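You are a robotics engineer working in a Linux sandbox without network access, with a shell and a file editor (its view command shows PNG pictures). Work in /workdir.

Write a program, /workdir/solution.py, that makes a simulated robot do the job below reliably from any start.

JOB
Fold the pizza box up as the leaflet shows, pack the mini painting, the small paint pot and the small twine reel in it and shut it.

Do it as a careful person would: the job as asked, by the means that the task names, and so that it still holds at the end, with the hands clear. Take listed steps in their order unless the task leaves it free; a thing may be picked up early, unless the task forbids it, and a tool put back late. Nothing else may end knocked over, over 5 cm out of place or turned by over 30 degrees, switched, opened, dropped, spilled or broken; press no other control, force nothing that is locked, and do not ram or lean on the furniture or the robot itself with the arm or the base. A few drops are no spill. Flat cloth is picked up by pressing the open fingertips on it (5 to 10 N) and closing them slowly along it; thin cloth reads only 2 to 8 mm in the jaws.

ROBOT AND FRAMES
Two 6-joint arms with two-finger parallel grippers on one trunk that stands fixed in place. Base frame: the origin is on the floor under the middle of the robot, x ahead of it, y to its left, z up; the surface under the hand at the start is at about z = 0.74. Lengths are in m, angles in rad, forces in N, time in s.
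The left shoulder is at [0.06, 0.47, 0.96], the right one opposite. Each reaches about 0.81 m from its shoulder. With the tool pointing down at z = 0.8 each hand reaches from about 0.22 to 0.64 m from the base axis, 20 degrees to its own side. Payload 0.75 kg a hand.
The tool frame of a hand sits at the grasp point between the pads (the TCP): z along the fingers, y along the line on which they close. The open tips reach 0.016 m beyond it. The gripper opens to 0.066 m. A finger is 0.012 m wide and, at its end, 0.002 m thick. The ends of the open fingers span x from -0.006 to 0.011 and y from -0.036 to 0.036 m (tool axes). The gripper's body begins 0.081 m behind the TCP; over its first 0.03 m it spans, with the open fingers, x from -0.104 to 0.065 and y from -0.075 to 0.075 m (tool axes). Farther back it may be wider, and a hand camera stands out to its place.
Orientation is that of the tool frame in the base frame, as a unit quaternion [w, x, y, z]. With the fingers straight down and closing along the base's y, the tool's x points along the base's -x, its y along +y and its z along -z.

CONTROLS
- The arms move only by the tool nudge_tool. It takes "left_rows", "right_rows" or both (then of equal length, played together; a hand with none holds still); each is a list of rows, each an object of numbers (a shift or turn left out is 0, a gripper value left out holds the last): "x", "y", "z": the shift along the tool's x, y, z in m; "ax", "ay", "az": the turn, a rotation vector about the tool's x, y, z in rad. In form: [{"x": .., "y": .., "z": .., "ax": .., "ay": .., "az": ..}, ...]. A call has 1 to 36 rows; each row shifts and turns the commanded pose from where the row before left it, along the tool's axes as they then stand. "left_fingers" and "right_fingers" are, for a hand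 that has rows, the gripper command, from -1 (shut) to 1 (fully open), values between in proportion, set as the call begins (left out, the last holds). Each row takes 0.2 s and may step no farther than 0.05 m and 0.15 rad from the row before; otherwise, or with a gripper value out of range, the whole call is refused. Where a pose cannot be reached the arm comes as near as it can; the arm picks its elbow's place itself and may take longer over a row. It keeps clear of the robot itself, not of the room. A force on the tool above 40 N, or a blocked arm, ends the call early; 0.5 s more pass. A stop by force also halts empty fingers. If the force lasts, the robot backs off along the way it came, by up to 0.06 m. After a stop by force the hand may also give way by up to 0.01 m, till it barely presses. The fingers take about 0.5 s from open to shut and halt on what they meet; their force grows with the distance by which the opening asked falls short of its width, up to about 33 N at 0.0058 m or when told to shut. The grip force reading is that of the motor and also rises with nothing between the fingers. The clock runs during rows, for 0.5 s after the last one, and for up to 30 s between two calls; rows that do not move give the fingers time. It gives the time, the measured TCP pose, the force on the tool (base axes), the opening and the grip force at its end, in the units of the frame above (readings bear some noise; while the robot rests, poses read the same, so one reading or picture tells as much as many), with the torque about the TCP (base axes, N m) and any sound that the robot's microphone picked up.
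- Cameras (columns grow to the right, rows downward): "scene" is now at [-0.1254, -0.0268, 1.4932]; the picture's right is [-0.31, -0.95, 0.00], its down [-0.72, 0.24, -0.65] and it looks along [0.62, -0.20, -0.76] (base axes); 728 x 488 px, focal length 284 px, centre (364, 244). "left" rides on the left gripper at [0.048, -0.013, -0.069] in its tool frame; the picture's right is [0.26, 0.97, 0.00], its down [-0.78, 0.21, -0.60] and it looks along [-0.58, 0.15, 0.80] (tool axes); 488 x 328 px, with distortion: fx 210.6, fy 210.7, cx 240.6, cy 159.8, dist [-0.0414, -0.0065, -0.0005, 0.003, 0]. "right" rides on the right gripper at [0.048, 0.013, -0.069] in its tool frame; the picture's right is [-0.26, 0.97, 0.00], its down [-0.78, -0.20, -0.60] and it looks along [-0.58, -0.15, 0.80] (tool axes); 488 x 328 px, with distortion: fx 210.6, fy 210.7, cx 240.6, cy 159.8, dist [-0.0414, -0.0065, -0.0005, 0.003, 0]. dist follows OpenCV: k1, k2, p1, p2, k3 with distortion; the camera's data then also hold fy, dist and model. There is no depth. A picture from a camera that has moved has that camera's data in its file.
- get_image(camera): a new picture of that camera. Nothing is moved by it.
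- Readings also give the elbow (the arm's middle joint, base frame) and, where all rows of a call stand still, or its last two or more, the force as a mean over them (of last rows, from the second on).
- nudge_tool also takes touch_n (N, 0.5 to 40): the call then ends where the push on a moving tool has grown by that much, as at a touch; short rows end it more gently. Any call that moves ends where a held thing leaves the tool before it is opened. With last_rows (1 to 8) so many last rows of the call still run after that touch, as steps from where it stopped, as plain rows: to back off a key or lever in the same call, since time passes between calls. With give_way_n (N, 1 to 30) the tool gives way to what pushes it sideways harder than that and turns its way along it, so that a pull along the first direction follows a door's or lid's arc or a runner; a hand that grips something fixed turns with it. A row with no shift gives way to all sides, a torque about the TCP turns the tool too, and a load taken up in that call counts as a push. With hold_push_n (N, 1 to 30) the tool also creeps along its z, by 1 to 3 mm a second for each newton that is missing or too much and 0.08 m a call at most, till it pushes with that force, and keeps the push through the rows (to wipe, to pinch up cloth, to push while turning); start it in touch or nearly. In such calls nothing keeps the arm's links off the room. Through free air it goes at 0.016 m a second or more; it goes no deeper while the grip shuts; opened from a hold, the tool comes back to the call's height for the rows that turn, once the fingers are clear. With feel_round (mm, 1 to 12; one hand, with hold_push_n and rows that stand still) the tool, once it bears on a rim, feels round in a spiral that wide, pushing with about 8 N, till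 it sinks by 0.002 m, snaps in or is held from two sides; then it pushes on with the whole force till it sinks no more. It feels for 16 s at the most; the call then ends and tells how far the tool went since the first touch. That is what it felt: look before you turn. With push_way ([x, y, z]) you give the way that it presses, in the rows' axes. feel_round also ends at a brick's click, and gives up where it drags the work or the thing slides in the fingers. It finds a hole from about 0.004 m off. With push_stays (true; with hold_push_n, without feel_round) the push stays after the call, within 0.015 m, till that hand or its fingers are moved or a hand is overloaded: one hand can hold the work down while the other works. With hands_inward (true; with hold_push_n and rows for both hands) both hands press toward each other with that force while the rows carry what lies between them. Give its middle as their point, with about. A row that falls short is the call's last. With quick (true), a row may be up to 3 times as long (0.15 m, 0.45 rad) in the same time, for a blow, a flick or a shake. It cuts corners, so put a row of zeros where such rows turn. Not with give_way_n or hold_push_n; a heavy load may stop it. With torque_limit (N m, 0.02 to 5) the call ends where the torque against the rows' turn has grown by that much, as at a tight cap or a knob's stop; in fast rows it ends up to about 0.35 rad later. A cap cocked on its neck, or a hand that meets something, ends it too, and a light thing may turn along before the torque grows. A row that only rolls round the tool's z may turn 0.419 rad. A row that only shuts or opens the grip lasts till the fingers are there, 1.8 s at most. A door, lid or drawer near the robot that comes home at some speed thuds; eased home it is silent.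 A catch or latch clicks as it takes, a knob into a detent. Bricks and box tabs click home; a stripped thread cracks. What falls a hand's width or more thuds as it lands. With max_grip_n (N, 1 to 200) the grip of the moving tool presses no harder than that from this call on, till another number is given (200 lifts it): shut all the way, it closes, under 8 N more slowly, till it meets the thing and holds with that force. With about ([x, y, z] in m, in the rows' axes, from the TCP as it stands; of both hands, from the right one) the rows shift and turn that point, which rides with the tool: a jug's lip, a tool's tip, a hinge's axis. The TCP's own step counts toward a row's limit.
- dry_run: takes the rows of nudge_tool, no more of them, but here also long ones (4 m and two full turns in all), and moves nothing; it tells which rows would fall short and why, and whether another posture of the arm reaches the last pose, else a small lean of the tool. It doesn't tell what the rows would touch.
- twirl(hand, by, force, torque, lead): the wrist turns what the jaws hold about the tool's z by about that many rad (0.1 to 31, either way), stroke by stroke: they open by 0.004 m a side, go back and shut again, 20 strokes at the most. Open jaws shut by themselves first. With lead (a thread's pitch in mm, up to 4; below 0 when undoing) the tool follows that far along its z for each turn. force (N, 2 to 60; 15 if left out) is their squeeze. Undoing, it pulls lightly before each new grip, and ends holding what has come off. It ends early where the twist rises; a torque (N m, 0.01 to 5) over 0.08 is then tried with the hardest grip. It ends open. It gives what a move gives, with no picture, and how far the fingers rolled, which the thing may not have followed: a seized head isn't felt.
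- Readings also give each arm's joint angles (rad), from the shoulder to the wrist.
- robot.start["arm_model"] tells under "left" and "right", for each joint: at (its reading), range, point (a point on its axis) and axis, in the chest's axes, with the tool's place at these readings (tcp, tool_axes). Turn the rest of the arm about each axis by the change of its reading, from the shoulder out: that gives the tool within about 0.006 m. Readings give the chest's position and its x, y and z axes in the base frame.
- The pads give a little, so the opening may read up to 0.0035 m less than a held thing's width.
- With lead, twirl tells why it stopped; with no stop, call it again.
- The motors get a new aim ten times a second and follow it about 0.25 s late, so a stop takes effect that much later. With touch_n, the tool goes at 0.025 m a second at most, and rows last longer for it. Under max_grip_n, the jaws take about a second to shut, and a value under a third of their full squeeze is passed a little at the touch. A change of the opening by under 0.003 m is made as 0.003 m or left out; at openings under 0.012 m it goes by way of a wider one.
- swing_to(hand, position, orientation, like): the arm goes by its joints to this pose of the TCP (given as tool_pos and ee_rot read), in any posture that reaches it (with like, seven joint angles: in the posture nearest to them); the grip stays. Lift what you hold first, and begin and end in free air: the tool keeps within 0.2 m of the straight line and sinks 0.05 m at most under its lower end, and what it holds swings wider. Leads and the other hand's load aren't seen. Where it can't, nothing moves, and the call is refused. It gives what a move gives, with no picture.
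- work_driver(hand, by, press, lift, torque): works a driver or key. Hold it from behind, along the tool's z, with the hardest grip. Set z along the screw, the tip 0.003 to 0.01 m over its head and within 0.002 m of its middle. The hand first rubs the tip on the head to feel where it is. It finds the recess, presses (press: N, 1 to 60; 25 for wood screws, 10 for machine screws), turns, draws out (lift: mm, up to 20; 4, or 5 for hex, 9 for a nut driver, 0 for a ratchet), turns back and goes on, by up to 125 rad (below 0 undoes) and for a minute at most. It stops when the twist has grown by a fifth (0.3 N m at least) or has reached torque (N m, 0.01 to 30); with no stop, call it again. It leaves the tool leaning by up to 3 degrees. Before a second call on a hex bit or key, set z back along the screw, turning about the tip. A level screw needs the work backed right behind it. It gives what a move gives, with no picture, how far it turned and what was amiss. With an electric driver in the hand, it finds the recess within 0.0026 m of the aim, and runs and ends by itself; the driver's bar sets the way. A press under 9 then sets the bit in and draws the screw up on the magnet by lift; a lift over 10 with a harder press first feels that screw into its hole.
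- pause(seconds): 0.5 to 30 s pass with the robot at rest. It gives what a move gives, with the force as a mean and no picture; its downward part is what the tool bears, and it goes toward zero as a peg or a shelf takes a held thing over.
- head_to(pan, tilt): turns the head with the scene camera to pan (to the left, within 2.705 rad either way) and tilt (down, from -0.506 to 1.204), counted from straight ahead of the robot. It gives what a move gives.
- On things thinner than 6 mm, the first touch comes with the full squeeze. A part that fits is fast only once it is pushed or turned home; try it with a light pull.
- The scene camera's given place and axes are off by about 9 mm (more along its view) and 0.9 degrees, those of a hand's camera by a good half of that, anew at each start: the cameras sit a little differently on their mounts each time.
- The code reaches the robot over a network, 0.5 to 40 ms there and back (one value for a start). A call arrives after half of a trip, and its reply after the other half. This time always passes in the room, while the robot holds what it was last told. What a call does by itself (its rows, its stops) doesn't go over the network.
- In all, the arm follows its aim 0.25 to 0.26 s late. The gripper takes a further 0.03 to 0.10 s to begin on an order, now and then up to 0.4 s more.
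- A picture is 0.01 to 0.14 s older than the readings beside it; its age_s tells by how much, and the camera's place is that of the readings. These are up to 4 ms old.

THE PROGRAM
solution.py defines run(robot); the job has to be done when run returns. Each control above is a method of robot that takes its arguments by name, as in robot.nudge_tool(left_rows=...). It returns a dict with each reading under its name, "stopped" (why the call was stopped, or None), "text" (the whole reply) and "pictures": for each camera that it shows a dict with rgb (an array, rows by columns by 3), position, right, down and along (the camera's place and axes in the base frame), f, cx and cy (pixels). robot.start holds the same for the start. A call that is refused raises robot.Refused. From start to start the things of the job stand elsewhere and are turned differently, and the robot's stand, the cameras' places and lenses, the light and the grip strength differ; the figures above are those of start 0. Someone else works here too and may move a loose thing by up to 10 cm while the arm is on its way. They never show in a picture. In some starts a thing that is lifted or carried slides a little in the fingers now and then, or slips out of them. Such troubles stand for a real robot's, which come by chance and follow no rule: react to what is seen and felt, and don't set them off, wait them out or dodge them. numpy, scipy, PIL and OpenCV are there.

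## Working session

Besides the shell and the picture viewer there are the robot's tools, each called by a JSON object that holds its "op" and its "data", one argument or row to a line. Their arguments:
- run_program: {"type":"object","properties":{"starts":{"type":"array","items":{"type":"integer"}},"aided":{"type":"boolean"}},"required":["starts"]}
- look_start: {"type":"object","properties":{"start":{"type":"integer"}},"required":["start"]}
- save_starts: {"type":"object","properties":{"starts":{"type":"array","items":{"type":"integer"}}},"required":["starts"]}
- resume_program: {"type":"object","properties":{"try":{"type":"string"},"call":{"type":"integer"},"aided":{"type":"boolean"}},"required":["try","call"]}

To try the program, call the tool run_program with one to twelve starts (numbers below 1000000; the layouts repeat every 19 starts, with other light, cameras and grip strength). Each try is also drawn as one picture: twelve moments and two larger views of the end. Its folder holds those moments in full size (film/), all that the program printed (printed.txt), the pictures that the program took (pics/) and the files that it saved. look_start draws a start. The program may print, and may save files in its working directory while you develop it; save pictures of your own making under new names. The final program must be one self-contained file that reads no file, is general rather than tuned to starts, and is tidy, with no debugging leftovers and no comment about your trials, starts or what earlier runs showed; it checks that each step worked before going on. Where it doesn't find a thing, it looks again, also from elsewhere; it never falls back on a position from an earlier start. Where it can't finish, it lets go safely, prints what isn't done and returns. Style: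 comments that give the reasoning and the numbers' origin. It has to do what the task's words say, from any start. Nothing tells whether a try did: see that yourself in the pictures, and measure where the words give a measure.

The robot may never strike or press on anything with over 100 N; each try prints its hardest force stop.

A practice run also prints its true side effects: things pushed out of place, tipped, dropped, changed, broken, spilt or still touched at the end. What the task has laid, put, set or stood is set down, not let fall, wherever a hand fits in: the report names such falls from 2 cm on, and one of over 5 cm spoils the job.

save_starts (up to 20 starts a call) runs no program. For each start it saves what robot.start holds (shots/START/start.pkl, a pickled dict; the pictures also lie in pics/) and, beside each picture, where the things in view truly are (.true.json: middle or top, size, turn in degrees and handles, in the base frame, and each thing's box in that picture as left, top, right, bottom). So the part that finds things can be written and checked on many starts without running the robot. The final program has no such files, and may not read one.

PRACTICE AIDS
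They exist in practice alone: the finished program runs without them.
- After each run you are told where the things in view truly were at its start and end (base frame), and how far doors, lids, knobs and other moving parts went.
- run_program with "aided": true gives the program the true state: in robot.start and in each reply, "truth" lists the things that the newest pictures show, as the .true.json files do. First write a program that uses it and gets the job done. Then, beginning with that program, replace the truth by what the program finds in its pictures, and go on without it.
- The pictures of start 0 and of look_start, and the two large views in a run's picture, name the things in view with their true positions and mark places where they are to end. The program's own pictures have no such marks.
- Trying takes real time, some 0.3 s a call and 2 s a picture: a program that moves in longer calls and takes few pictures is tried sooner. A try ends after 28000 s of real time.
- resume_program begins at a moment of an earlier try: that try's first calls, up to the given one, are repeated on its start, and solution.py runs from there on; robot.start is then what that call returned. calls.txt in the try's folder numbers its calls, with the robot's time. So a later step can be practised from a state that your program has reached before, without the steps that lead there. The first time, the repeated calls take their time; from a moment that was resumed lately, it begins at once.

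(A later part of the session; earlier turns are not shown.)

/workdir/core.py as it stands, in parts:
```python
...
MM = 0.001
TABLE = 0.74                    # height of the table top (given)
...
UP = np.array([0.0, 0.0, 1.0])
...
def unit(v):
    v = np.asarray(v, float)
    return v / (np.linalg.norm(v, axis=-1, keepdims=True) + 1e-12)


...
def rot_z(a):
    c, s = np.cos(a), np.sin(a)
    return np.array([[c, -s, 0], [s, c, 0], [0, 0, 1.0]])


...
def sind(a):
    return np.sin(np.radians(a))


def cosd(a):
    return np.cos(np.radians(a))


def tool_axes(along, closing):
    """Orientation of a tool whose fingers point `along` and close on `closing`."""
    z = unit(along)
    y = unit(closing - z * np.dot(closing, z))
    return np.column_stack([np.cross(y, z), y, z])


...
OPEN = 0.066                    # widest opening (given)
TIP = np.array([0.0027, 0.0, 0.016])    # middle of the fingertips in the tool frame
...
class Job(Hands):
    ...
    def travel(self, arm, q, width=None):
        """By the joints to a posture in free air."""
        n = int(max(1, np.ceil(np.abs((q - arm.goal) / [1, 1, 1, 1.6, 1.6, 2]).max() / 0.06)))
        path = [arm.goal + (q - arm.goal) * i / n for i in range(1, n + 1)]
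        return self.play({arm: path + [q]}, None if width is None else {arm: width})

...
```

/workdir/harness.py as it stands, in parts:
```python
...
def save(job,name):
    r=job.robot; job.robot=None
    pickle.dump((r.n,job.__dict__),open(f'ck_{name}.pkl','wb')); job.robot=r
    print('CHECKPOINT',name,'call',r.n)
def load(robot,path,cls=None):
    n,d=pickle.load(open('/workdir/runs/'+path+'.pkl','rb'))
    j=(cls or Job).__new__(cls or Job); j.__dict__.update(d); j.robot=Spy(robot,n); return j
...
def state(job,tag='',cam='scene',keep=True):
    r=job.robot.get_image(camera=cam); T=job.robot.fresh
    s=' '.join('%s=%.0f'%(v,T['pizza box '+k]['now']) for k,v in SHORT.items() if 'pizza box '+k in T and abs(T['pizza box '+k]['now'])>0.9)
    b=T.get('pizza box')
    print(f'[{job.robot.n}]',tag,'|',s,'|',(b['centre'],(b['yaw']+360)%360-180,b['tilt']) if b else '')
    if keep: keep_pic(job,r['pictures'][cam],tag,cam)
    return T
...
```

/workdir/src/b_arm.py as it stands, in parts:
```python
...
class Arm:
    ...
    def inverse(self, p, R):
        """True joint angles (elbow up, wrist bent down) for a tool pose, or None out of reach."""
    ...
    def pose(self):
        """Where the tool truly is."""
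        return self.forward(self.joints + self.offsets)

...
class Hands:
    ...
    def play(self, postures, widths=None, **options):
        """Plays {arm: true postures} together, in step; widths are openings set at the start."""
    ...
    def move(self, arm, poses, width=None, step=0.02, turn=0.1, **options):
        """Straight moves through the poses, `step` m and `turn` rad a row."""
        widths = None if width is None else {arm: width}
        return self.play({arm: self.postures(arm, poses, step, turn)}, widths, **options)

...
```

```bash
cd /workdir && cat src/c_blank.py src/e_job.py harness.py solution.py mk.py
```

```text
# ---------------------------------------------------------------- the box

# The blank's panels in mm, measured on hand-camera pictures of the flat blank. The box's frame
# lies in the middle of its bottom: v (its y) points to the front wall, u (its x) to the side
# that is far from the robot. Each entry: parent, two points of the crease (walking from the
# first to the second, the panel lies to the left), outline.
def _panels():
    def whole(half):
        return half + [(-u, v) for u, v in reversed(half)]

    panels = {
        "bottom": (None, None, whole([(91.7, 96.4), (91.7, -96.4)])),
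        "front": ("bottom", ((-90, 96.4), (90, 96.4)), whole([(92.7, 144.6), (92.7, 96.4)])),
        "top": ("front", ((-90, 144.6), (90, 144.6)), whole([(88.7, 150.6), (88.9, 144.6)])),
        "inner": ("top", ((-90, 150.6), (90, 150.6)),
                  whole([(34.5, 198.3), (34.5, 201.2), (67.5, 201.2), (67.5, 198.3), (86.2, 198.3),
                         (88.7, 150.6)])),
        "back": ("bottom", ((90, -96.4), (-90, -96.4)), whole([(92.0, -96.4), (92.0, -144.4)])),
        "lid": ("back", ((90, -144.4), (-90, -144.4)), whole([(87.0, -144.4), (87.0, -327.4)])),
        "flap": ("lid", ((90, -327.4), (-90, -327.4)), whole([(82.5, -327.4), (70.6, -367.6)])),
    }
    far = {
        "side": ("bottom", ((91.7, 90), (91.7, -90)),
                 [(91.7, 92.9), (139.6, 92.9), (139.6, -92.9), (91.7, -92.9)]),
        "front ear": ("side", ((90, 92.9), (140, 92.9)),
                      [(94.8, 92.9), (94.8, 153.7), (128, 153.7), (137.8, 134.5), (137.8, 92.9)]),
        "back ear": ("side", ((140, -92.9), (90, -92.9)),
                     [(137.7, -92.9), (137.7, -128.6), (127.8, -148.2), (94.8, -148.2), (94.8, -92.9)]),
        "wing": ("lid", ((87, -150), (87, -320)),
                 [(87, -150.4), (98.4, -154.5), (111, -166.5), (120, -180), (127, -194.4), (127, -305.3),
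                  (87, -321.4)]),
    }
    for name, (parent, crease, outline) in far.items():
        for end, s in (("far ", 1), ("near ", -1)):
            panels[end + name] = (end + parent if parent in far else parent,
                                  [(s * u, v) for u, v in crease][::s],
                                  [(s * u, v) for u, v in outline][::s])
    return panels


PANELS = _panels()


def flat_features():
    """Sample points on the flat blank's upper face: along its outline and along its creases.

    Returns points, directions in which the card lies to the right, and which are creases."""
    outlines = [np.array(outline, np.float32) for _, _, outline in PANELS.values()]
    points, directions, creases = [], [], []

    def covered(q):
        return any(cv2.pointPolygonTest(o, (float(q[0]), float(q[1])), False) >= 0 for o in outlines)

    def walk(a, b):
        length = np.linalg.norm(b - a)
        return [a + (b - a) * s / length for s in np.arange(3, length - 2, 4)], unit(b - a)

    for outline in outlines:
        for a, b in zip(outline, np.roll(outline, -1, 0)):
            spots, d = walk(a, b)
            out = np.array([-d[1], d[0]])
            for q in spots:
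                if not any(covered(q + out * k) for k in (1, 3, 5, 7)):
                    points.append(q), directions.append(d), creases.append(False)
    for name, (_, crease, _) in PANELS.items():
        if name not in ("bottom", "top", "inner"):      # the roll's two creases blur into one
            spots, d = walk(*np.array(crease, float))
            out = np.array([-d[1], d[0]])
            for q in spots:
                at_slot = name == "front" and 28 < abs(q[0]) < 73
                if not at_slot and all(covered(q + 4 * e) for e in (d, -d, out, -out)):
                    points.append(q), directions.append(d), creases.append(True)
    lift = lambda a: np.column_stack([a, np.zeros(len(a))])
    return lift(np.array(points) * MM), lift(np.array(directions)), np.array(creases)


FLAT_POINTS, FLAT_DIRECTIONS, FLAT_CREASES = flat_features()


def flat_in_room(place, points):
    """Points of the flat blank's upper face in the base frame; place is (x, y, turn)."""
    return points @ rot_z(place[2]).T + [place[0], place[1], TABLE + CARD]


class Shot:
    """A picture, with its colours scaled so that the bare table reads (1, 1, 1)."""

    def __init__(self, name, picture, joints=None, width=None):
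        self.name, self.joints, self.width = name, joints, width
        self.given = Camera.of(picture)
        raw = np.asarray(picture["rgb"], np.float32)
        self.rgb = raw / self.table_colour(raw)
        smooth = cv2.GaussianBlur(self.rgb, (0, 0), 0.65)
        self.light = smooth.mean(-1)
        self.brown = smooth[..., 0] - smooth[..., 2]    # card about 0.3, table 0, fingers 0

    def table_colour(self, raw):
        # Of the bright pixels that look onto the work area, the table's are the least brown
        # ones but for the bluish tray, which is darker.
        rows, cols = np.mgrid[2:raw.shape[0]:6, 2:raw.shape[1]:6].reshape(2, -1)
        spots = self.given.on_level(np.column_stack([cols, rows]), TABLE)
        seen = raw[rows, cols]
        near = (spots[:, 0] > 0.15) & (spots[:, 0] < 0.75) & (np.abs(spots[:, 1] + 0.1) < 0.6)
        seen = seen[near] if near.sum() > 100 else seen
        seen = seen[seen.mean(1) > 0.7 * np.percentile(seen.mean(1), 90)]
        tint = np.log((seen[:, 0] + 1) / (seen[:, 2] + 1))
        return np.median(seen[tint < np.percentile(tint, 10) + 0.12], 0) + 1


def find_blank(shot, camera):
    """Rough place of the flat blank, by matching its shape on a top view. Also how well it fits."""
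    cell = 0.004
    xs, ys = np.arange(-0.2, 1.0, cell), np.arange(-0.95, 0.65, cell)
    view = level_view(shot.rgb, camera, xs, ys, TABLE + CARD)
    with np.errstate(invalid="ignore", divide="ignore"):
        green, blue = view[..., 1] / view[..., 0], view[..., 2] / view[..., 0]
        lit = view.mean(-1) > 0.45
        card = lit & (blue > 0.5) & (blue < 0.84) & (green > 0.72) & (green < 0.93)
        votes = card.astype(np.float32) - (lit & (blue > 0.9))      # dark or unseen cells abstain
    half = 105
    best = (-np.inf, None)
    for turn in np.radians(np.arange(-60, 61, 2)):
        shape = np.zeros((2 * half + 1,) * 2, np.uint8)
        for _, _, outline in PANELS.values():
            corners = np.array(outline) * MM @ rot_z(turn)[:2, :2].T / cell + half
            cv2.fillPoly(shape, [np.round(corners[:, ::-1] * 16).astype(np.int32)], 1, shift=4)
        ring = cv2.dilate(shape, np.ones((7, 7), np.uint8)) - shape
        score = cv2.matchTemplate(votes, shape.astype(np.float32) - ring, cv2.TM_CCORR) / shape.sum()
        i, j = np.unravel_index(score.argmax(), score.shape)
        if score[i, j] > best[0]:
            best = (score[i, j], np.array([xs[i + half], ys[j + half], turn]))
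    return best[1], best[0]


def edge_frames(camera, points, directions):
    """Pixels of edge points, with each edge's direction and normal in the picture."""
    at = camera.project(points)
    tangent = unit(camera.project(points + directions * MM) - at)
    return at, tangent, np.column_stack([tangent[:, 1], -tangent[:, 0]])


def in_picture(shot, at, margin=3):
    rows, cols = shot.light.shape
    return ((at > margin) & (at < np.array([cols, rows]) - 1 - margin)).all(-1)


def match_flat(shot, camera, place, reach):
    """Finds the flat blank's outline and creases within `reach` px of where they are expected.

    Returns the model points found, the pixels where they lie and the edges' normals there."""
    points = flat_in_room(place, FLAT_POINTS)
    at, tangent, normal = edge_frames(camera, points, FLAT_DIRECTIONS @ rot_z(place[2]).T)
    use = in_picture(shot, at) & (camera.depth(points) > 0.02)
    if reach > 8 or shot.name == "scene":       # creases are faint: trust them only when close
        use &= ~FLAT_CREASES
    at, tangent, normal, crease = at[use], tangent[use], normal[use], FLAT_CREASES[use]
    steps = np.arange(-reach - 4, reach + 4.1, 0.5)
    brown = profiles(shot.brown, at, tangent, normal, steps)
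    light = profiles(shot.light, at, tangent, normal, steps)
    flanks = np.minimum(light[:, :-16], light[:, 16:])
    outline = brown[:, 6:-10] - brown[:, 10:-6]
    valley = 3 * (flanks - light[:, 8:-8]) * (np.minimum(brown[:, :-16], brown[:, 16:]) > 0.13)
    shift, height = peaks(np.where(crease[:, None], valley, outline) * (flanks > 0.4), steps[8:-8])
    found = height > 0.07
    return FLAT_POINTS[use][found], (at + normal * shift[:, None])[found], normal[found]


def match_fingers(shot, camera, reach):
    """Finds the hand's own fingers (dark on light); camera is given in the tool frame."""
    points, directions, sides = finger_outline(shot.width)
    at, tangent, normal = edge_frames(camera, points, directions)
    normal = -normal * sides[:, None]
    steps = np.arange(-reach - 2, reach + 2.1, 0.5)
    light = profiles(shot.light, at, tangent, normal, steps)
    shift, height = peaks((light[:, 6:-2] - light[:, 2:-6]) * (light[:, :-8] < 0.45), steps[4:-4])
    found = height > 0.12
    return points[found], (at + normal * shift[:, None])[found], normal[found]


def misfit(camera, points, pixels, normals):
    return ((camera.project(points) - pixels) * normals).sum(1)


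def robust_fit(residuals, start, scale, steps=12):
    """Gauss-Newton steps with Cauchy weights. residuals(x) gives (measurements, priors)."""
    x = np.array(start, float)
    for _ in range(steps):
        r, prior = residuals(x)
        weights = np.r_[1 / np.sqrt(1 + (r / scale) ** 2), np.ones(len(prior))]
        now = np.r_[r, prior]
        J = np.column_stack([np.concatenate(residuals(x + d)) - now for d in np.eye(len(x)) * 1e-5]) / 1e-5
        step = np.linalg.lstsq(J * weights[:, None], -now * weights, rcond=None)[0]
        x += step
        if np.abs(step).max() < 2e-5:
            break
    return x


def fit_camera_to_blank(shot, camera, place, reaches):
    """The camera's pose as the flat blank shows it, and the number of edge points that agree."""
    for reach in reaches:
        points, pixels, normals = match_flat(shot, camera, place, reach)
        points = flat_in_room(place, points)
        spread = np.r_[[0.02] * 3, [0.1] * 3] / max(1, reach / 4)
        camera = camera.moved(robust_fit(
            lambda x: (misfit(camera.moved(x), points, pixels, normals), x / spread),
            np.zeros(6), max(0.4, reach / 6), 6))
    return camera, int((np.abs(misfit(camera, points, pixels, normals)) < 0.7).sum())


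def fit_mount(arm, shots):
    """Where the hand's camera sits, as the fingers in its pictures show it."""
    best = (-1, None)
    for dx, dy in ((0, 0), (5, 0), (-5, 0), (0, 5), (0, -5)):
        x = np.array([dx, dy, 0, 0, 0, 0]) * MM
        for reach in (20, 10, 5, 2):
            found = [match_fingers(s, arm.given_camera.moved(x), reach) for s in shots]
            found = [np.concatenate(part) for part in zip(*found)]
            x = robust_fit(lambda x: (misfit(arm.given_camera.moved(x), *found), x / MOUNT_SPREAD),
                           x, max(0.4, reach / 6), 6)
        agree = int((np.abs(misfit(arm.given_camera.moved(x), *found)) < 0.7).sum())
        if agree > best[0]:
            best = (agree, x)
    return best[1]


# Expected errors (given: about 9 mm and 0.9 degrees for the scene camera, half of that for a
# hand's, 2 to 6 degrees for the hand), per pixel of misfit.
SCENE_SPREAD = np.r_[[0.009] * 3, [0.016] * 3]
MOUNT_SPREAD = SCENE_SPREAD * 0.6
JOINT_SPREAD = np.array([0.03, 0.015, 0.015, 0.06, 0.06, 0.06])


def calibrate(arms, scene_shot, scene_error, place, hand_shots):
    """Fits the blank's place, the scene camera and both arms' errors to all pictures at once.

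    hand_shots holds (shot, camera as the blank shows it). Sets the arms' errors and returns
    the scene camera's error and the blank's place."""
    used = [arm for arm in arms.values() if any(s.name == arm.name for s, _ in hand_shots)]
    views = [(s, match_flat(s, camera, at, 2)) for s, (camera, at) in hand_shots]
    fingers = {arm.name: [np.concatenate(part) for part in zip(*[
        match_fingers(s, arm.given_camera.moved(arm.mount), 2)
        for s, _ in hand_shots if s.name == arm.name])] for arm in used}
    from_above = match_flat(scene_shot, scene_shot.given.moved(scene_error), place, 2)

    def residuals(x):
        place, scene = x[:3], x[3:9]
        r = [misfit(scene_shot.given.moved(scene), flat_in_room(place, from_above[0]), *from_above[1:])]
        prior = [scene / SCENE_SPREAD]
        for arm, own in zip(used, x[9:].reshape(-1, 12)):
            arm.offsets, arm.mount = own[:6], own[6:]
            r.append(2 * misfit(arm.given_camera.moved(arm.mount), *fingers[arm.name]))
            prior += [arm.offsets / JOINT_SPREAD, arm.mount / MOUNT_SPREAD]
        # Each picture's points share the play of the joints, so they count as far fewer.
        r += [0.4 * misfit(arms[s.name].camera(s.joints), flat_in_room(place, points[::2]),
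                           pixels[::2], normals[::2]) for s, (points, pixels, normals) in views]
        return np.concatenate(r), np.concatenate(prior)

    x = np.concatenate([place, scene_error] + [np.r_[arm.offsets, arm.mount] for arm in used])
    for scale in (5, 0.6):
        x = robust_fit(residuals, x, scale, 5)
    error = np.median(np.abs(residuals(x)[0]))
    return x[3:9], x[:3], error


# ---------------------------------------------------------------- the job

PARK = {"left": np.array([0.28, 0.50, 1.03]), "right": np.array([0.28, -0.55, 1.03])}


class Job(Hands):

    def survey_postures(self, arm, count):
        """Postures, as unlike as can be, from which the arm's camera sees much of the blank."""
        outline = flat_in_room(self.place, FLAT_POINTS[~FLAT_CREASES])
        found = []
        for turn, lean, way, x, y, z in itertools.product(
                np.radians(range(-120, 121, 60)), (0.15, 0.55), np.radians(range(0, 360, 60)),
                (0.31, 0.38), self.place[1] + np.array([-0.12, 0.04, 0.2]), (0.84, 0.9)):
            p = np.array([x, y, z])
            R = rot(lean * np.array([np.cos(way), np.sin(way), 0])) @ rot_z(turn) @ DOWN
            q = arm.inverse(p, R)
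            hull = hand_hull(OPEN) @ R.T + p
            # The leaflet stands no nearer than x = 0.46 and leans back; the base plate ends at 0.2.
            clear = (hull[:, 0] < 0.44 + 0.3 * (hull[:, 2] - TABLE)).all() and hull[:, 0].min() > 0.22
            if arm.ease(q) < 0.1 or abs(q[3]) > 1.0 or not clear:
                continue
            camera = arm.given_camera.carried(p, R)
            at = camera.project(outline)
            # The fingers fill the picture's lower corners.
            lowest = np.where(np.abs(at[:, 0] - 240) < 80, 310, 130)
            seen = (at > 10).all(1) & (at[:, 0] < 478) & (at[:, 1] < lowest)
            found.append((np.sum(seen / np.linalg.norm(outline - camera.t, axis=1)), q))
        found.sort(key=lambda entry: -entry[0])
        good = [q for _, q in found[:max(count * 4, len(found) // 4)]]
        chosen = good[:1]
        while len(chosen) < min(count, len(good)):
            chosen.append(max(good, key=lambda q: min(np.linalg.norm((q - c) * [2, 1, 1, 2, 2, 0.5])
                                                      for c in chosen)))
        return sorted(chosen, key=lambda q: q[5])

    def travel(self, arm, q, width=None):
        """By the joints to a posture in free air."""
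        n = int(max(1, np.ceil(np.abs((q - arm.goal) / [1, 1, 1, 1.6, 1.6, 2]).max() / 0.06)))
        path = [arm.goal + (q - arm.goal) * i / n for i in range(1, n + 1)]
        return self.play({arm: path + [q]}, None if width is None else {arm: width})

    def survey(self):
        """Finds the blank, and measures on it the errors of the cameras and the joint readings."""
        for arm in self.arms.values():
            self.swing(arm, PARK[arm.name], DOWN)
        above = self.shot("scene")
        self.place, _ = find_blank(above, above.given)
        camera, _ = fit_camera_to_blank(above, above.given, self.place, (6, 3, 2))
        self.scene_error = np.r_[camera.t - above.given.t, rotvec(camera.R @ above.given.R.T)]
        views = []
        for arm in (self.arms["right"], self.arms["left"]):
            shots = []
            for q in self.survey_postures(arm, 7):
                self.travel(arm, q)
                shots.append(self.shot(arm.name))
            self.travel(arm, arm.inverse(PARK[arm.name], DOWN))
            arm.mount = fit_mount(arm, shots)
            for shot in shots:
                camera = arm.camera(shot.joints)
                fits = [fit_camera_to_blank(shot, camera.moved(np.r_[0, 0, 0, 0, 0, turn]), self.place,
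                                            (30, 16, 8, 4, 2)) for turn in (0, -0.07, 0.07)]
                camera, agree = max(fits, key=lambda fit: fit[1])
                print(arm.name, agree, end="; ")
                if agree > 80:
                    views.append((shot, (camera, self.place)))
        self.scene_error, self.place, error = calibrate(self.arms, above, self.scene_error, self.place, views)
        for arm in self.arms.values():
            arm.goal = arm.joints + arm.offsets
        print("calibrated", error)
"""dev helpers: call counting, checkpoints, truth printing"""
import pickle, os, numpy as np, cv2
from core import *
np.set_printoptions(precision=1,suppress=True,linewidth=200)
class Spy:
    def __init__(s,robot,n=0): s.r=robot; s.n=n; s.start=robot.start; s.Refused=robot.Refused; s.truth={t['name']:t for t in robot.start.get('truth',[])}; s.fresh={}; s.pics=[]
    def __getattr__(s,k):
        def f(**kw):
            s.n+=1
            r=getattr(s.r,k)(**kw); s.last=r
            if k=='get_image':
                s.fresh={t['name']:t for t in r.get('truth',[])}; s.truth.update(s.fresh)
            if r['stopped']: print('   [%d] STOPPED'%s.n,r['stopped'])
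            for l in r['text'].split('\n'):
                if any(w in l.lower() for w in ('sound','click','thud','hear','short','slip','left the')): print('   [%d]'%s.n,l[:200])
            return r
        return f
def save(job,name):
    r=job.robot; job.robot=None
    pickle.dump((r.n,job.__dict__),open(f'ck_{name}.pkl','wb')); job.robot=r
    print('CHECKPOINT',name,'call',r.n)
def load(robot,path,cls=None):
    n,d=pickle.load(open('/workdir/runs/'+path+'.pkl','rb'))
    j=(cls or Job).__new__(cls or Job); j.__dict__.update(d); j.robot=Spy(robot,n); return j
SHORT={'left side':'fS','right side':'nS','left front ear':'fFE','right front ear':'nFE','left back ear':'fBE','right back ear':'nBE','front wall':'F','wall top':'T','inner wall':'I','back wall':'B','lid':'L','left lid wing':'fW','right lid wing':'nW','lid flap':'P'}
def state(job,tag='',cam='scene',keep=True):
    r=job.robot.get_image(camera=cam); T=job.robot.fresh
    s=' '.join('%s=%.0f'%(v,T['pizza box '+k]['now']) for k,v in SHORT.items() if 'pizza box '+k in T and abs(T['pizza box '+k]['now'])>0.9)
    b=T.get('pizza box')
    print(f'[{job.robot.n}]',tag,'|',s,'|',(b['centre'],(b['yaw']+360)%360-180,b['tilt']) if b else '')
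    if keep: keep_pic(job,r['pictures'][cam],tag,cam)
    return T
def keep_pic(job,p,tag,cam):
    im=p['rgb'][...,::-1].copy()
    if cam=='scene':
        c=Camera.of(p).project(np.array([job.place[0],job.place[1]-0.05,0.79])); k=p['f']*0.4
        M=np.array([[k/244,0,c[0]-k],[0,k/244,c[1]-k*328/488]])
        im=cv2.warpAffine(im,M,(488,328),flags=cv2.INTER_CUBIC|cv2.WARP_INVERSE_MAP)
    else: im=im[::-1,::-1].copy()
    cv2.putText(im,tag,(4,16),0,0.55,(0,0,255),2)
    job.robot.pics.append(im); P=job.robot.pics[-16:]; w=4 if len(P)>6 else 3
    P=P+[im*0]*(-len(P)%w)
    cv2.imwrite('sheet.png',np.vstack([np.hstack(P[i:i+w]) for i in range(0,len(P),w)]))
import sys; sys.path.insert(0,'/workdir')
from harness import *
from tr import flat_truth
def run(robot):
    j=Job(Spy(robot)); j.survey()
    print((j.place-flat_truth(j.robot.truth))*[1e3,1e3,57.3],j.scene_error*[1e3,1e3,1e3,57,57,57])
    for a in j.arms.values(): print(np.degrees(a.offsets),a.mount*[1e3,1e3,1e3,57,57,57])
    save(j,'cal')
    rng=np.random.default_rng(0)
    a=j.arms['right']
    j.travel(a,a.inverse(np.array([0.35,-0.2,0.85]),DOWN))
    for i in range(8):
        p=np.array([0.35,-0.2,0.85])+rng.uniform(-0.04,0.04,3)
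        j.move(a,[(p,DOWN)]); e=[(a.pose()[0]-p)*1e3]
        for k in range(3):
            j.settle(a,tries=1); e.append((a.pose()[0]-p)*1e3)
        print(*e)
import glob
open('core.py','w').write(''.join(open(f).read() for f in sorted(glob.glob('src/*.py'))))
```

View /workdir/start0/pics/000_scene.png

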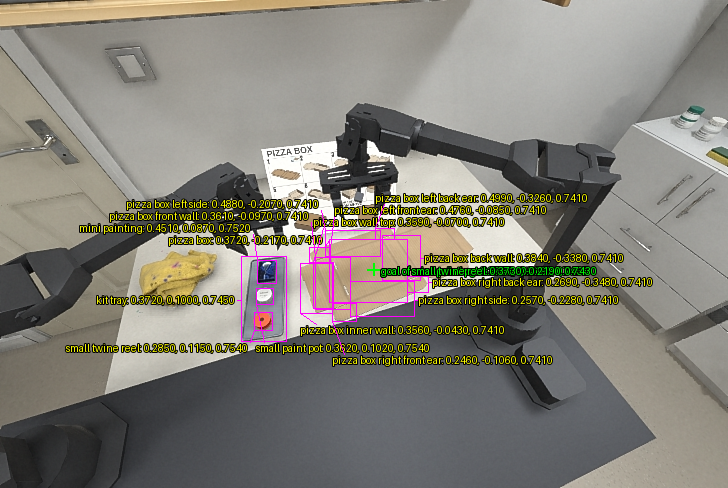

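```bash
cd /workdir && ls tmp pics runs runs/008_start12 && python3 -c "
import json
t=json.load(open('shots/12/pics/000_scene.true.json'))
for x in (t if isinstance(t,list) else t.get('things',t)): print(x)
" | cut -c1-420
```

```text
pics:

runs:
002_start11
003_start0
004_start0
005_start10
005_start12
005_start13
006_start12
007_start12
008_start12

runs/008_start12:
calls.txt
ck_cal.pkl
film
film.png
pics
printed.txt
solution.py

tmp:
005_start12.pkl
a.png
all.png
b.png
fit.pkl
mosaic.png
{'name': 'pizza box', 'centre': [0.368, -0.109, 0.741], 'size': [0.183, 0.193, 0.003], 'yaw': 165.0, 'tilt': 0, 'foot_top_z': [0.74, 0.743], 'box': [394, 225, 481, 302]}
{'name': 'mini painting', 'centre': [0.455, 0.193, 0.752], 'size': [0.05, 0.07, 0.017], 'yaw': -92.0, 'tilt': 0, 'foot_top_z': [0.744, 0.761], 'box': [327, 209, 349, 232]}
{'name': 'pizza box inside', 'top': [0.367, -0.11, 0.743], 'size': [0.156, 0.156], 'yaw': 165.0}
{'name': 'small paint pot', 'centre': [0.365, 0.197, 0.754], 'size': [0.045, 0.045, 0.021], 'yaw': -92.0, 'tilt': 0, 'foot_top_z': [0.744, 0.765], 'box': [322, 236, 338, 253]}
{'name': 'small twine reel', 'centre': [0.288, 0.199, 0.754], 'size': [0.044, 0.044, 0.02], 'yaw': -92.0, 'tilt': 0, 'foot_top_z': [0.744, 0.764], 'box': [314, 259, 331, 277]}
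{'name': 'pizza box right side', 'centre': [0.256, -0.079, 0.741], 'moves': 'turns', 'axis': [0.25, 0.97, 0.0], 'pivot': [0.279, -0.086, 0.741], 'now': 0.0, 'shut_open': [90.0, 0.0], 'box': [389, 275, 464, 314]}
{'name': 'pizza box right front ear', 'centre': [0.287, 0.039, 0.741], 'handles': [[0.297, 0.06, 0.741]], 'moves': 'turns', 'axis': [0.97, -0.25, 0.0], 'pivot': [0.279, 0.011, 0.741], 'now': -0.0, 'shut_open': [90.0, 0.0], 'box': [369, 269, 395, 290]}
{'name': 'pizza box front wall', 'centre': [0.399, 0.008, 0.741], 'moves': 'turns', 'axis': [0.97, -0.25, 0.0], 'pivot': [0.392, -0.015, 0.741], 'now': -0.0, 'shut_open': [90.0, 0.0], 'box': [377, 220, 416, 275]}
{'name': 'pizza box right back ear', 'centre': [0.226, -0.196, 0.741], 'handles': [[0.224, -0.217, 0.741]], 'moves': 'turns', 'axis': [-0.97, 0.25, 0.0], 'pivot': [0.232, -0.169, 0.741], 'now': 0.0, 'shut_open': [90.0, 0.0], 'box': [461, 303, 486, 318]}
{'name': 'pizza box wall top', 'centre': [0.406, 0.034, 0.741], 'moves': 'turns', 'axis': [0.97, -0.25, 0.0], 'pivot': [0.405, 0.031, 0.741], 'now': -0.0, 'shut_open': [90.0, 0.0], 'box': [376, 221, 400, 268]}
{'name': 'pizza box inner wall', 'centre': [0.412, 0.06, 0.741], 'handles': [[0.416, 0.076, 0.741]], 'moves': 'turns', 'axis': [0.97, -0.25, 0.0], 'pivot': [0.406, 0.038, 0.741], 'now': 0.0, 'shut_open': [90.0, 0.0], 'box': [361, 216, 399, 267]}
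{'name': 'pizza box back wall', 'centre': [0.337, -0.226, 0.741], 'moves': 'turns', 'axis': [-0.97, 0.25, 0.0], 'pivot': [0.343, -0.202, 0.741], 'now': -0.0, 'shut_open': [90.0, 0.0], 'box': [465, 247, 499, 310]}
{'name': 'pizza box left side', 'centre': [0.48, -0.138, 0.741], 'moves': 'turns', 'axis': [-0.25, -0.97, 0.0], 'pivot': [0.456, -0.132, 0.741], 'now': 0.0, 'shut_open': [90.0, 0.0], 'box': [417, 221, 484, 247]}
{'name': 'pizza box left front ear', 'centre': [0.511, -0.02, 0.741], 'handles': [[0.507, 0.005, 0.741]], 'moves': 'turns', 'axis': [0.97, -0.25, 0.0], 'pivot': [0.504, -0.048, 0.741], 'now': -0.0, 'shut_open': [90.0, 0.0]}
{'name': 'pizza box left back ear', 'centre': [0.449, -0.255, 0.741], 'handles': [[0.434, -0.272, 0.741]], 'moves': 'turns', 'axis': [-0.97, 0.25, 0.0], 'pivot': [0.456, -0.229, 0.741], 'now': 0.0, 'shut_open': [90.0, 0.0], 'box': [480, 235, 502, 253]}
{'name': 'kit tray', 'centre': [0.375, 0.196, 0.745], 'size': [0.11, 0.27, 0.011], 'yaw': -92.0, 'tilt': 0, 'foot_top_z': [0.74, 0.751], 'box': [299, 205, 359, 288]}
```

```bash
cd /workdir && ls runs/008_start12/pics runs/008_start12/film | head -60; tail -5 runs/008_start12/calls.txt | cut -c1-300; cat tr.py
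```

```text
runs/008_start12/film:
00_0s.png
01_12s.png
02_21s.png
03_34s.png
04_41s.png
05_55s.png
06_60s.png
07_77s.png
08_82s.png
09_93s.png
10_99s.png
11_106s.png

runs/008_start12/pics:
000_left.json
000_left.png
000_right.json
000_right.png
000_scene.json
000_scene.png
003_scene.json
003_scene.png
007_right.json
007_right.png
010_right.json
010_right.png
012_right.json
012_right.png
015_right.json
015_right.png
018_right.json
018_right.png
020_right.json
020_right.png
023_right.json
023_right.png
027_left.json
027_left.png
030_left.json
030_left.png
032_left.json
032_left.png
035_left.json
035_left.png
037_left.json
037_left.png
040_left.json
040_left.png
042_left.json
042_left.png
57 102.8 s nudge_tool
58 103.9 s nudge_tool
59 104.7 s nudge_tool
60 105.4 s nudge_tool
61 106.2 s nudge_tool
import numpy as np, json
from scipy.optimize import least_squares
PIV={'pizza box':(0,0),'pizza box front wall':(0,120.5),'pizza box inner wall':(0,174.7),'pizza box wall top':(0,147.6),'pizza box lid':(0,-236),'pizza box lid flap':(0,-347.5),'pizza box left side':(115.7,0),'pizza box right side':(-115.7,0),'pizza box back wall':(0,-120.5)}
def flat_truth(T):
    A=np.array([PIV[k] for k in PIV if k in T])/1000;B=np.array([T[k]['centre'][:2] for k in PIV if k in T])
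    f=lambda x:(A@np.array([[np.cos(x[2]),np.sin(x[2])],[-np.sin(x[2]),np.cos(x[2])]])+x[:2]-B).ravel()
    return least_squares(f,[0.3,0,0]).x
def start_truth(i):
    T={}
    for c in ['left','right','scene']:
        for t in json.load(open(f'/workdir/shots/{i}/pics/000_{c}.true.json'))['things']: T[t['name']]=t
    return T
```

View /workdir/runs/008_start12/film.png

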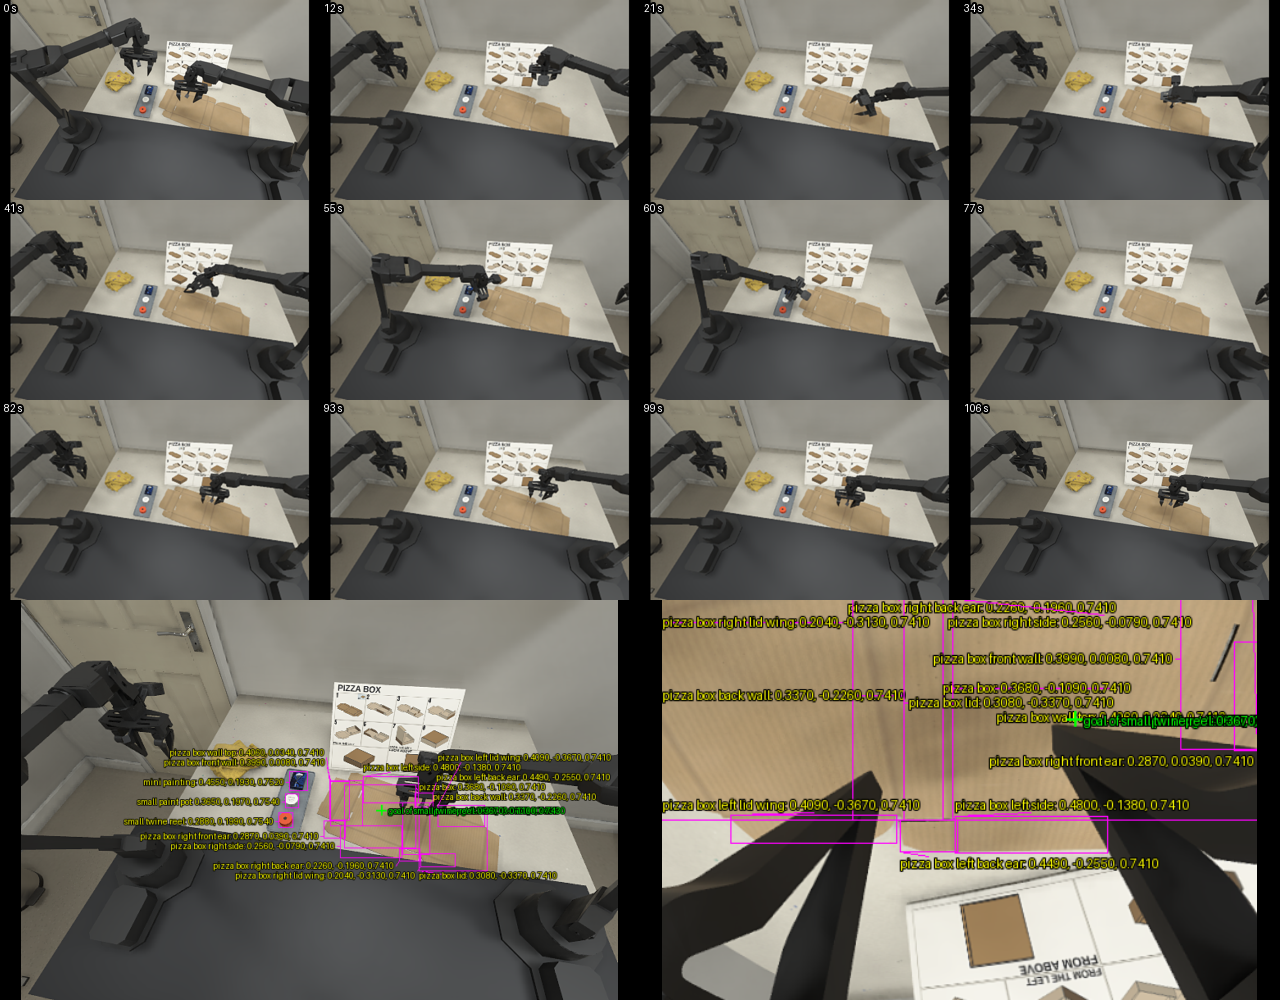

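```bash
cd /workdir && cat runs/008_start12/calls.txt | tr '\n' ';'; echo; head -20 runs/008_start12/printed.txt
```

```text
1 1.9 s swing_to;2 4.2 s swing_to;3 4.3 s get_image;4 12.3 s nudge_tool;5 15.8 s nudge_tool;6 15.9 s get_image;7 21.0 s nudge_tool;8 21.1 s get_image;9 23.6 s nudge_tool;10 23.7 s get_image;11 28.6 s nudge_tool;12 28.7 s get_image;13 33.6 s nudge_tool;14 33.7 s get_image;15 37.2 s nudge_tool;16 37.3 s get_image;17 41.2 s nudge_tool;18 41.3 s get_image;19 46.8 s nudge_tool;20 51.7 s nudge_tool;21 51.8 s get_image;22 54.7 s nudge_tool;23 54.8 s get_image;24 56.9 s nudge_tool;25 57.0 s get_image;26 60.3 s nudge_tool;27 60.4 s get_image;28 64.9 s nudge_tool;29 65.0 s get_image;30 69.1 s nudge_tool;31 69.2 s get_image;32 71.1 s nudge_tool;33 71.2 s get_image;34 76.5 s nudge_tool;35 82.2 s nudge_tool;36 83.4 s nudge_tool;37 84.1 s nudge_tool;38 84.9 s nudge_tool;39 85.6 s nudge_tool;40 87.2 s nudge_tool;41 87.9 s nudge_tool;42 88.7 s nudge_tool;43 89.4 s nudge_tool;44 90.6 s nudge_tool;45 91.7 s nudge_tool;46 93.2 s nudge_tool;47 94.0 s nudge_tool;48 94.8 s nudge_tool;49 95.5 s nudge_tool;50 97.0 s nudge_tool;51 97.8 s nudge_tool;52 98.5 s nudge_tool;53 99.3 s nudge_tool;54 100.4 s nudge_tool;55 101.2 s nudge_tool;56 102.0 s nudge_tool;57 102.8 s nudge_tool;58 103.9 s nudge_tool;59 104.7 s nudge_tool;60 105.4 s nudge_tool;61 106.2 s nudge_tool;
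right 413; right 284; right 354; right 458; right 166; right 378; right 310; left 359; left 356; left 454; left 543; left 409; left 459; left 534; calibrated 0.11093874891263167
[-1.3  1.8  0.4] [ 5.2 -0.3 13.4  0.4 -0.  -0.4]
[ 1.  -0.3  0.3 -1.   1.9  0.7] [ 1.9 -1.6  4.1 -0.2 -0.1  0.3]
[-0.9 -0.3  0.1  3.2  0.1 -1.8] [-1.1 -1.9  1.9  0.2  0.2  0.5]
CHECKPOINT cal call 34
[0.8 1.  0. ] [ 0.   0.9 -0.5] [-1.2 -0.5  0.1] [ 0.6 -0.2  0.3]
[ 0.  -1.  -1.1] [-0.2  1.   1. ] [ 0.7 -0.1 -0.5] [-0.9 -0.3  0.4]
[-0.3  0.2  0.7] [-0.3  0.2  0.7] [-0.3  0.2  0.7] [-0.3  0.2  0.7]
[-0.6  0.4  0.2] [-0.6  0.4  0.2] [-0.6  0.4  0.2] [-0.6  0.4  0.2]
[ 0.8 -0.7 -0.2] [-0.5 -0.6 -0.5] [-1.2  1.8 -0.3] [ 0.4  0.3 -0.5]
[ 0.8 -1.2  1.3] [ 0.8  0.7 -0.3] [-0.5 -0.9 -0.3] [0.1 0.2 0.8]
[0.8 1.5 0.2] [-1.3 -1.  -1.3] [0.8 0.5 0.6] [ 0.5 -0.9  1.2]
[-1.9 -0.5 -0.1] [-1.   0.2  0. ] [ 0.   0.8 -0.3] [ 1.2 -0.4 -0.2]
```

```bash
cd /workdir && cat >> harness.py <<'EOF'

def B(j,u,v,h): return rot_z(j.place[2])@np.array([u,v,h])*MM+[j.place[0],j.place[1],TABLE]
def D(j,*d): return rot_z(j.place[2])@np.array(d,float)
def inB(j,p): return rot_z(j.place[2]).T@(p-[j.place[0],j.place[1],TABLE])/MM
def tip_pose(p,R,w=0,s=0): return (p-R@(TIP+[0,s*w/2,0]),R)
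def tips(j,a):
    p,R=a.pose(); return [inB(j,p+R@(TIP+[0,s*a.width/2,0])) for s in (1,-1)]
def rep(j,a,tag=''):
    L=j.robot.last; t=tips(j,a)
    print(f'[{j.robot.n}]',tag,'tips',t[0],t[1],'w %.1f'%(a.width*1e3),'F',rot_z(j.place[2]).T@np.array(L[a.name+'_contact_force']),'grip',L[a.name+'_grip_force'],'dq',(a.aim-a.joints)*1e3)
def observe(j,a,eye,target,tilt=None):
    d=unit(target-eye); h=unit([d[0],d[1],0]); el=np.arcsin(-d[2])
    side=np.cross(UP,h); e=el+0.63
    R=tool_axes(h*np.cos(e)-UP*np.sin(e),side)
    q=a.inverse(eye-R@a.given_camera.t,R)
    j.travel(a,q,OPEN)
EOF
cat > solution.py <<'EOF'
import sys; sys.path.insert(0,'/workdir')
from harness import *
def run(robot):
    j=load(robot,'008_start12/ck_cal'); a=j.arms['right']; l=j.arms['left']
    observe(j,l,B(j,-100,210,90),B(j,-110,0,20))
    def R_(t): return tool_axes(D(j,sind(t),0,-cosd(t)),D(j,-1,0,0))   # +y finger is the outer (near) one
    R=R_(-2.6)
    print(a.inverse(*tip_pose(B(j,-84,0,30),R,OPEN,-1)))
    j.travel(a,a.inverse(*tip_pose(B(j,-84,0,60),R,OPEN,-1)),OPEN)
    j.move(a,[tip_pose(B(j,-84,0,8),R,OPEN,-1)],step=0.01); rep(j,a,'above')
    state(j,'above','left')
    for h in (4,2,0,-2,-5,-8):
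        j.move(a,[tip_pose(B(j,-84,0,h),R,OPEN,-1)]); rep(j,a,'h%d'%h)
    state(j,'down','left')
    save(j,'down')
    w=0.054
    j.play({a:[a.inverse(*tip_pose(B(j,-84,0,-8),R,w,-1))]*4},{a:w-0.003},max_grip_n=4); rep(j,a,'closed')
    state(j,'closed','left')
    for t in (2,6,10,15,20,25):
        j.move(a,[tip_pose(B(j,-84,0,-8),R_(t),w,-1)]); rep(j,a,'t%d'%t)
        state(j,'t%d'%t,'left')
    state(j,'t','right')
EOF
```

```text
(no output)
```

{"op": "resume_program", "data": {
  "try": "008_start12",
  "call": 34,
  "aided": true
}}

```text
start 12: the program ran to its end; ended at 100 s after 26 calls; force stops 0; side effects: kit box right side is still touched; picture: runs/009_start12/film.png
truly, at the start (base frame, m): pizza box middle [0.368, -0.109, 0.741], turned 165.0 degrees; mini painting middle [0.455, 0.193, 0.752], turned -92.0 degrees; pizza box inside top [0.367, -0.11, 0.743], turned 165.0 degrees; small paint pot middle [0.365, 0.197, 0.754], turned -92.0 degrees; small twine reel middle [0.288, 0.199, 0.754], turned -92.0 degrees; pizza box right side middle [0.256, -0.079, 0.741], turned to 0.0 degrees (shut 90.0, open 0.0); pizza box right front ear middle [0.287, 0.039, 0.741], turned to -0.0 degrees (shut 90.0, open 0.0); pizza box front wall middle [0.399, 0.008, 0.741], turned to -0.0 degrees (shut 90.0, open 0.0); pizza box right back ear middle [0.226, -0.196, 0.741], turned to 0.0 degrees (shut 90.0, open 0.0); pizza box wall top middle [0.406, 0.034, 0.741], turned to -0.0 degrees (shut 90.0, open 0.0); pizza box inner wall middle [0.412, 0.06, 0.741], turned to 0.0 degrees (shut 90.0, open 0.0); pizza box back wall middle [0.337, -0.226, 0.741], turned to -0.0 degrees (shut 90.0, open 0.0); pizza box left side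 middle [0.48, -0.138, 0.741], turned to 0.0 degrees (shut 90.0, open 0.0); pizza box left front ear middle [0.511, -0.02, 0.741], turned to -0.0 degrees (shut 90.0, open 0.0); pizza box left back ear middle [0.449, -0.255, 0.741], turned to 0.0 degrees (shut 90.0, open 0.0); kit tray middle [0.375, 0.196, 0.745], turned -92.0 degrees
truly, at the end (base frame, m): pizza box middle [0.37, -0.105, 0.741], turned 165.0 degrees; mini painting middle [0.455, 0.193, 0.752], turned -92.0 degrees; pizza box inside top [0.369, -0.107, 0.743], turned 165.0 degrees; small paint pot middle [0.365, 0.197, 0.754], turned -92.0 degrees; small twine reel middle [0.288, 0.199, 0.754], turned -92.0 degrees; pizza box right side middle [0.258, -0.075, 0.741], turned to -0.1 degrees (shut 90.0, open 0.0); pizza box right front ear middle [0.29, 0.043, 0.742], turned to 0.1 degrees (shut 90.0, open 0.0); pizza box front wall middle [0.401, 0.012, 0.742], turned to 0.0 degrees (shut 90.0, open 0.0); pizza box wall top middle [0.408, 0.038, 0.742], turned to -0.0 degrees (shut 90.0, open 0.0); pizza box inner wall middle [0.415, 0.064, 0.742], turned to -0.0 degrees (shut 90.0, open 0.0); pizza box right back ear middle [0.227, -0.191, 0.742], turned to 0.5 degrees (shut 90.0, open 0.0); pizza box back wall middle [0.339, -0.222, 0.742], turned to 0.0 degrees (shut 90.0, open 0.0); kit tray middle [0.375, 0.196, 0.745], turned -92.0 degrees; pizza box left front ear middle [0.513, -0.016, 0.742], turned to -0.0 degrees (shut 90.0, open 0.0); pizza box left side middle [0.482, -0.135, 0.742], turned to -0.0 degrees (shut 90.0, open 0.0); pizza box right lid wing middle [0.206, -0.309, 0.742], turned to 0.0 degrees (shut 90.0, open 0.0)
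truly, parts that move: pizza box right side turns from 90 (shut) to 0 (open) degrees: 0 at the start, -0.1 to 0.1 on the way, -0.1 at the end; pizza box right front ear turns from 90 (shut) to 0 (open) degrees: -0 at the start, -0 to 0.1 on the way, 0.1 at the end; pizza box front wall turns from 90 (shut) to 0 (open) degrees: -0 at the start, -0 to -0 on the way, 0 at the end; pizza box right back ear turns from 90 (shut) to 0 (open) degrees: 0 at the start, 0 to 0.5 on the way, 0.5 at the end; pizza box wall top turns from 90 (shut) to 0 (open) degrees: -0 at the start, -0 to -0 on the way, -0 at the end; pizza box inner wall turns from 90 (shut) to 0 (open) degrees: 0 at the start, 0 to 0 on the way, -0 at the end; pizza box back wall turns from 90 (shut) to 0 (open) degrees: -0 at the start, -0 to 0.1 on the way, 0 at the end; pizza box left side turns from 90 (shut) to 0 (open) degrees: 0 at the start, 0 to 0 on the way, -0 at the end
2   4.2] w 66.0 F [-1.2 -5.6 13.9] grip 0.0 dq [  1.4   1.7   7.7   5.5 -16.4 -10.1]
[42] h-2 tips [-149.6    1.8    7.2] [-84.    1.3   4.3] w 65.7 F [-1.6 -6.9 17.1] grip 0.0 dq [  1.4   6.9   6.8   5.8 -18.9 -13.5]
[43] h-5 tips [-149.4    2.5    7.2] [-83.8   1.6   4.3] w 65.7 F [-1.7 -8.9 22.9] grip 0.1 dq [  1.6  14.    6.3   6.2 -22.6 -21.1]
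[44] h-8 tips [-148.9    3.8    6.7] [-83.6   2.5   4. ] w 65.4 F [-2.2 -8.3 27.2] grip 0.1 dq [  1.7  19.7   6.6   6.6 -24.2 -27.7]
[45] down |  | ([0.368, -0.108, 0.741], -15.0, 0)
CHECKPOINT down call 45
[46] closed tips [-134.5    5.6    6.3] [-83.3   4.4   4.2] w 51.2 F [ -4.8 -14.2  22.4] grip 0.0 dq [ -1.1  17.6  -3.    6.2 -14.3 -27.4]
[47] closed |  | ([0.369, -0.106, 0.741], -15.0, 0)
[48] t2 tips [-134.5    6.9    4.3] [-82.8   7.2   6. ] w 51.8 F [ 0.6  1.1 13.2] grip 0.2 dq [  7.4  -6.1  15.4 -13.3 -23.1  23.6]
[49] t2 |  | ([0.37, -0.105, 0.741], -15.0, 0)
[50] t6 tips [-134.5    7.     4.2] [-82.8   7.5   8.1] w 51.8 F [-0.6 -1.3 16.7] grip 0.5 dq [ 21.5   1.6  16.5 -58.2 -28.   74.7]
[51] t6 |  | ([0.37, -0.105, 0.741], -15.0, 0)
   [52] right hand out of reach, approached as far as the arm can: row 1 (row 1: the arm would meet the robot's body; short by 0.015 m and 0.07 rad)
[52] t10 tips [-134.5    7.1    4.2] [-82.8   7.6   8.1] w 51.8 F [ 0.5 -0.6 16.9] grip 0.2 dq [  54.3   32.5   26.5 -163.7  -37.4  187.1]
[53] t10 |  | ([0.37, -0.105, 0.741], -15.0, 0)
   [54] right hand out of reach, approached as far as the arm can: row 1 (row 1: the arm would meet the robot's body; short by 0.003 m and 0.087 rad)
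[54] t15 tips [-134.5    7.1    4.2] [-82.8   7.6   8.1] w 51.8 F [-1.3 -2.2 16.1] grip 0.0 dq [  95.3   43.4   34.7 -297.4  -28.3  330.2]
[55] t15 |  | ([0.37, -0.105, 0.741], -15.0, 0)
   [56] right hand out of reach, approached as far as the arm can: row 1 (row 1: the arm would meet the robot's body; short by 0.002 m and 0.087 rad)
[56] t20 tips [-134.3    7.1    4.3] [-83.    7.6   8.2] w 51.5 F [ 0.1 -0.9 15.8] grip 0.0 dq [ 135.2   61.    36.7 -426.2   -9.8  468.8]
[57] t20 |  | ([0.37, -0.105, 0.741], -15.0, 0)
   [58] right hand out of reach, approached as far as the arm can: row 1 (row 1: the arm would meet the robot's body; short by 0.007 m and 0.087 rad)
[58] t25 tips [-134.4    7.1    4.2] [-82.8   7.8   8.2] w 51.8 F [-0.4 -3.9 17.5] grip 0.0 dq [ 172.1   83.1   21.2 -541.3   20.2  597.7]
[59] t25 |  | ([0.37, -0.105, 0.741], -15.0, 0)
[60] t |  | ([0.37, -0.105, 0.741], -15.0, 0)
```

```bash
cd /workdir && head -12 runs/009_start12/printed.txt
```

```text
[ 1.1  0.6  1.7  0.1  0.9 -0.3]
[37] above tips [-150.2    0.7   11.1] [-84.3   0.8   8.1] w 66.0 F [-0.   0.8  3.3] grip 0.1 dq [  1.1  -7.6   7.7   4.5 -10.3  -3.6]
[38] above |  | ([0.368, -0.109, 0.741], -15.0, 0)
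[39] h4 tips [-150.     0.8    7.4] [-84.    0.9   4.4] w 66.0 F [-0.3  0.9  3.5] grip 0.0 dq [  1.4  -7.3   8.6   5.  -11.4  -4.4]
[40] h2 tips [-149.9    1.3    7.1] [-84.    1.1   4.2] w 66.0 F [-0.1 -0.7 10.6] grip 0.0 dq [  1.3  -2.6   7.3   5.3 -11.9  -7.8]
[41] h0 tips [-149.8    1.5    7.1] [-83.9   1.2   4.2] w 66.0 F [-1.2 -5.6 13.9] grip 0.0 dq [  1.4   1.7   7.7   5.5 -16.4 -10.1]
[42] h-2 tips [-149.6    1.8    7.2] [-84.    1.3   4.3] w 65.7 F [-1.6 -6.9 17.1] grip 0.0 dq [  1.4   6.9   6.8   5.8 -18.9 -13.5]
[43] h-5 tips [-149.4    2.5    7.2] [-83.8   1.6   4.3] w 65.7 F [-1.7 -8.9 22.9] grip 0.1 dq [  1.6  14.    6.3   6.2 -22.6 -21.1]
[44] h-8 tips [-148.9    3.8    6.7] [-83.6   2.5   4. ] w 65.4 F [-2.2 -8.3 27.2] grip 0.1 dq [  1.7  19.7   6.6   6.6 -24.2 -27.7]
[45] down |  | ([0.368, -0.108, 0.741], -15.0, 0)
CHECKPOINT down call 45
[46] closed tips [-134.5    5.6    6.3] [-83.3   4.4   4.2] w 51.2 F [ -4.8 -14.2  22.4] grip 0.0 dq [ -1.1  17.6  -3.    6.2 -14.3 -27.4]
```

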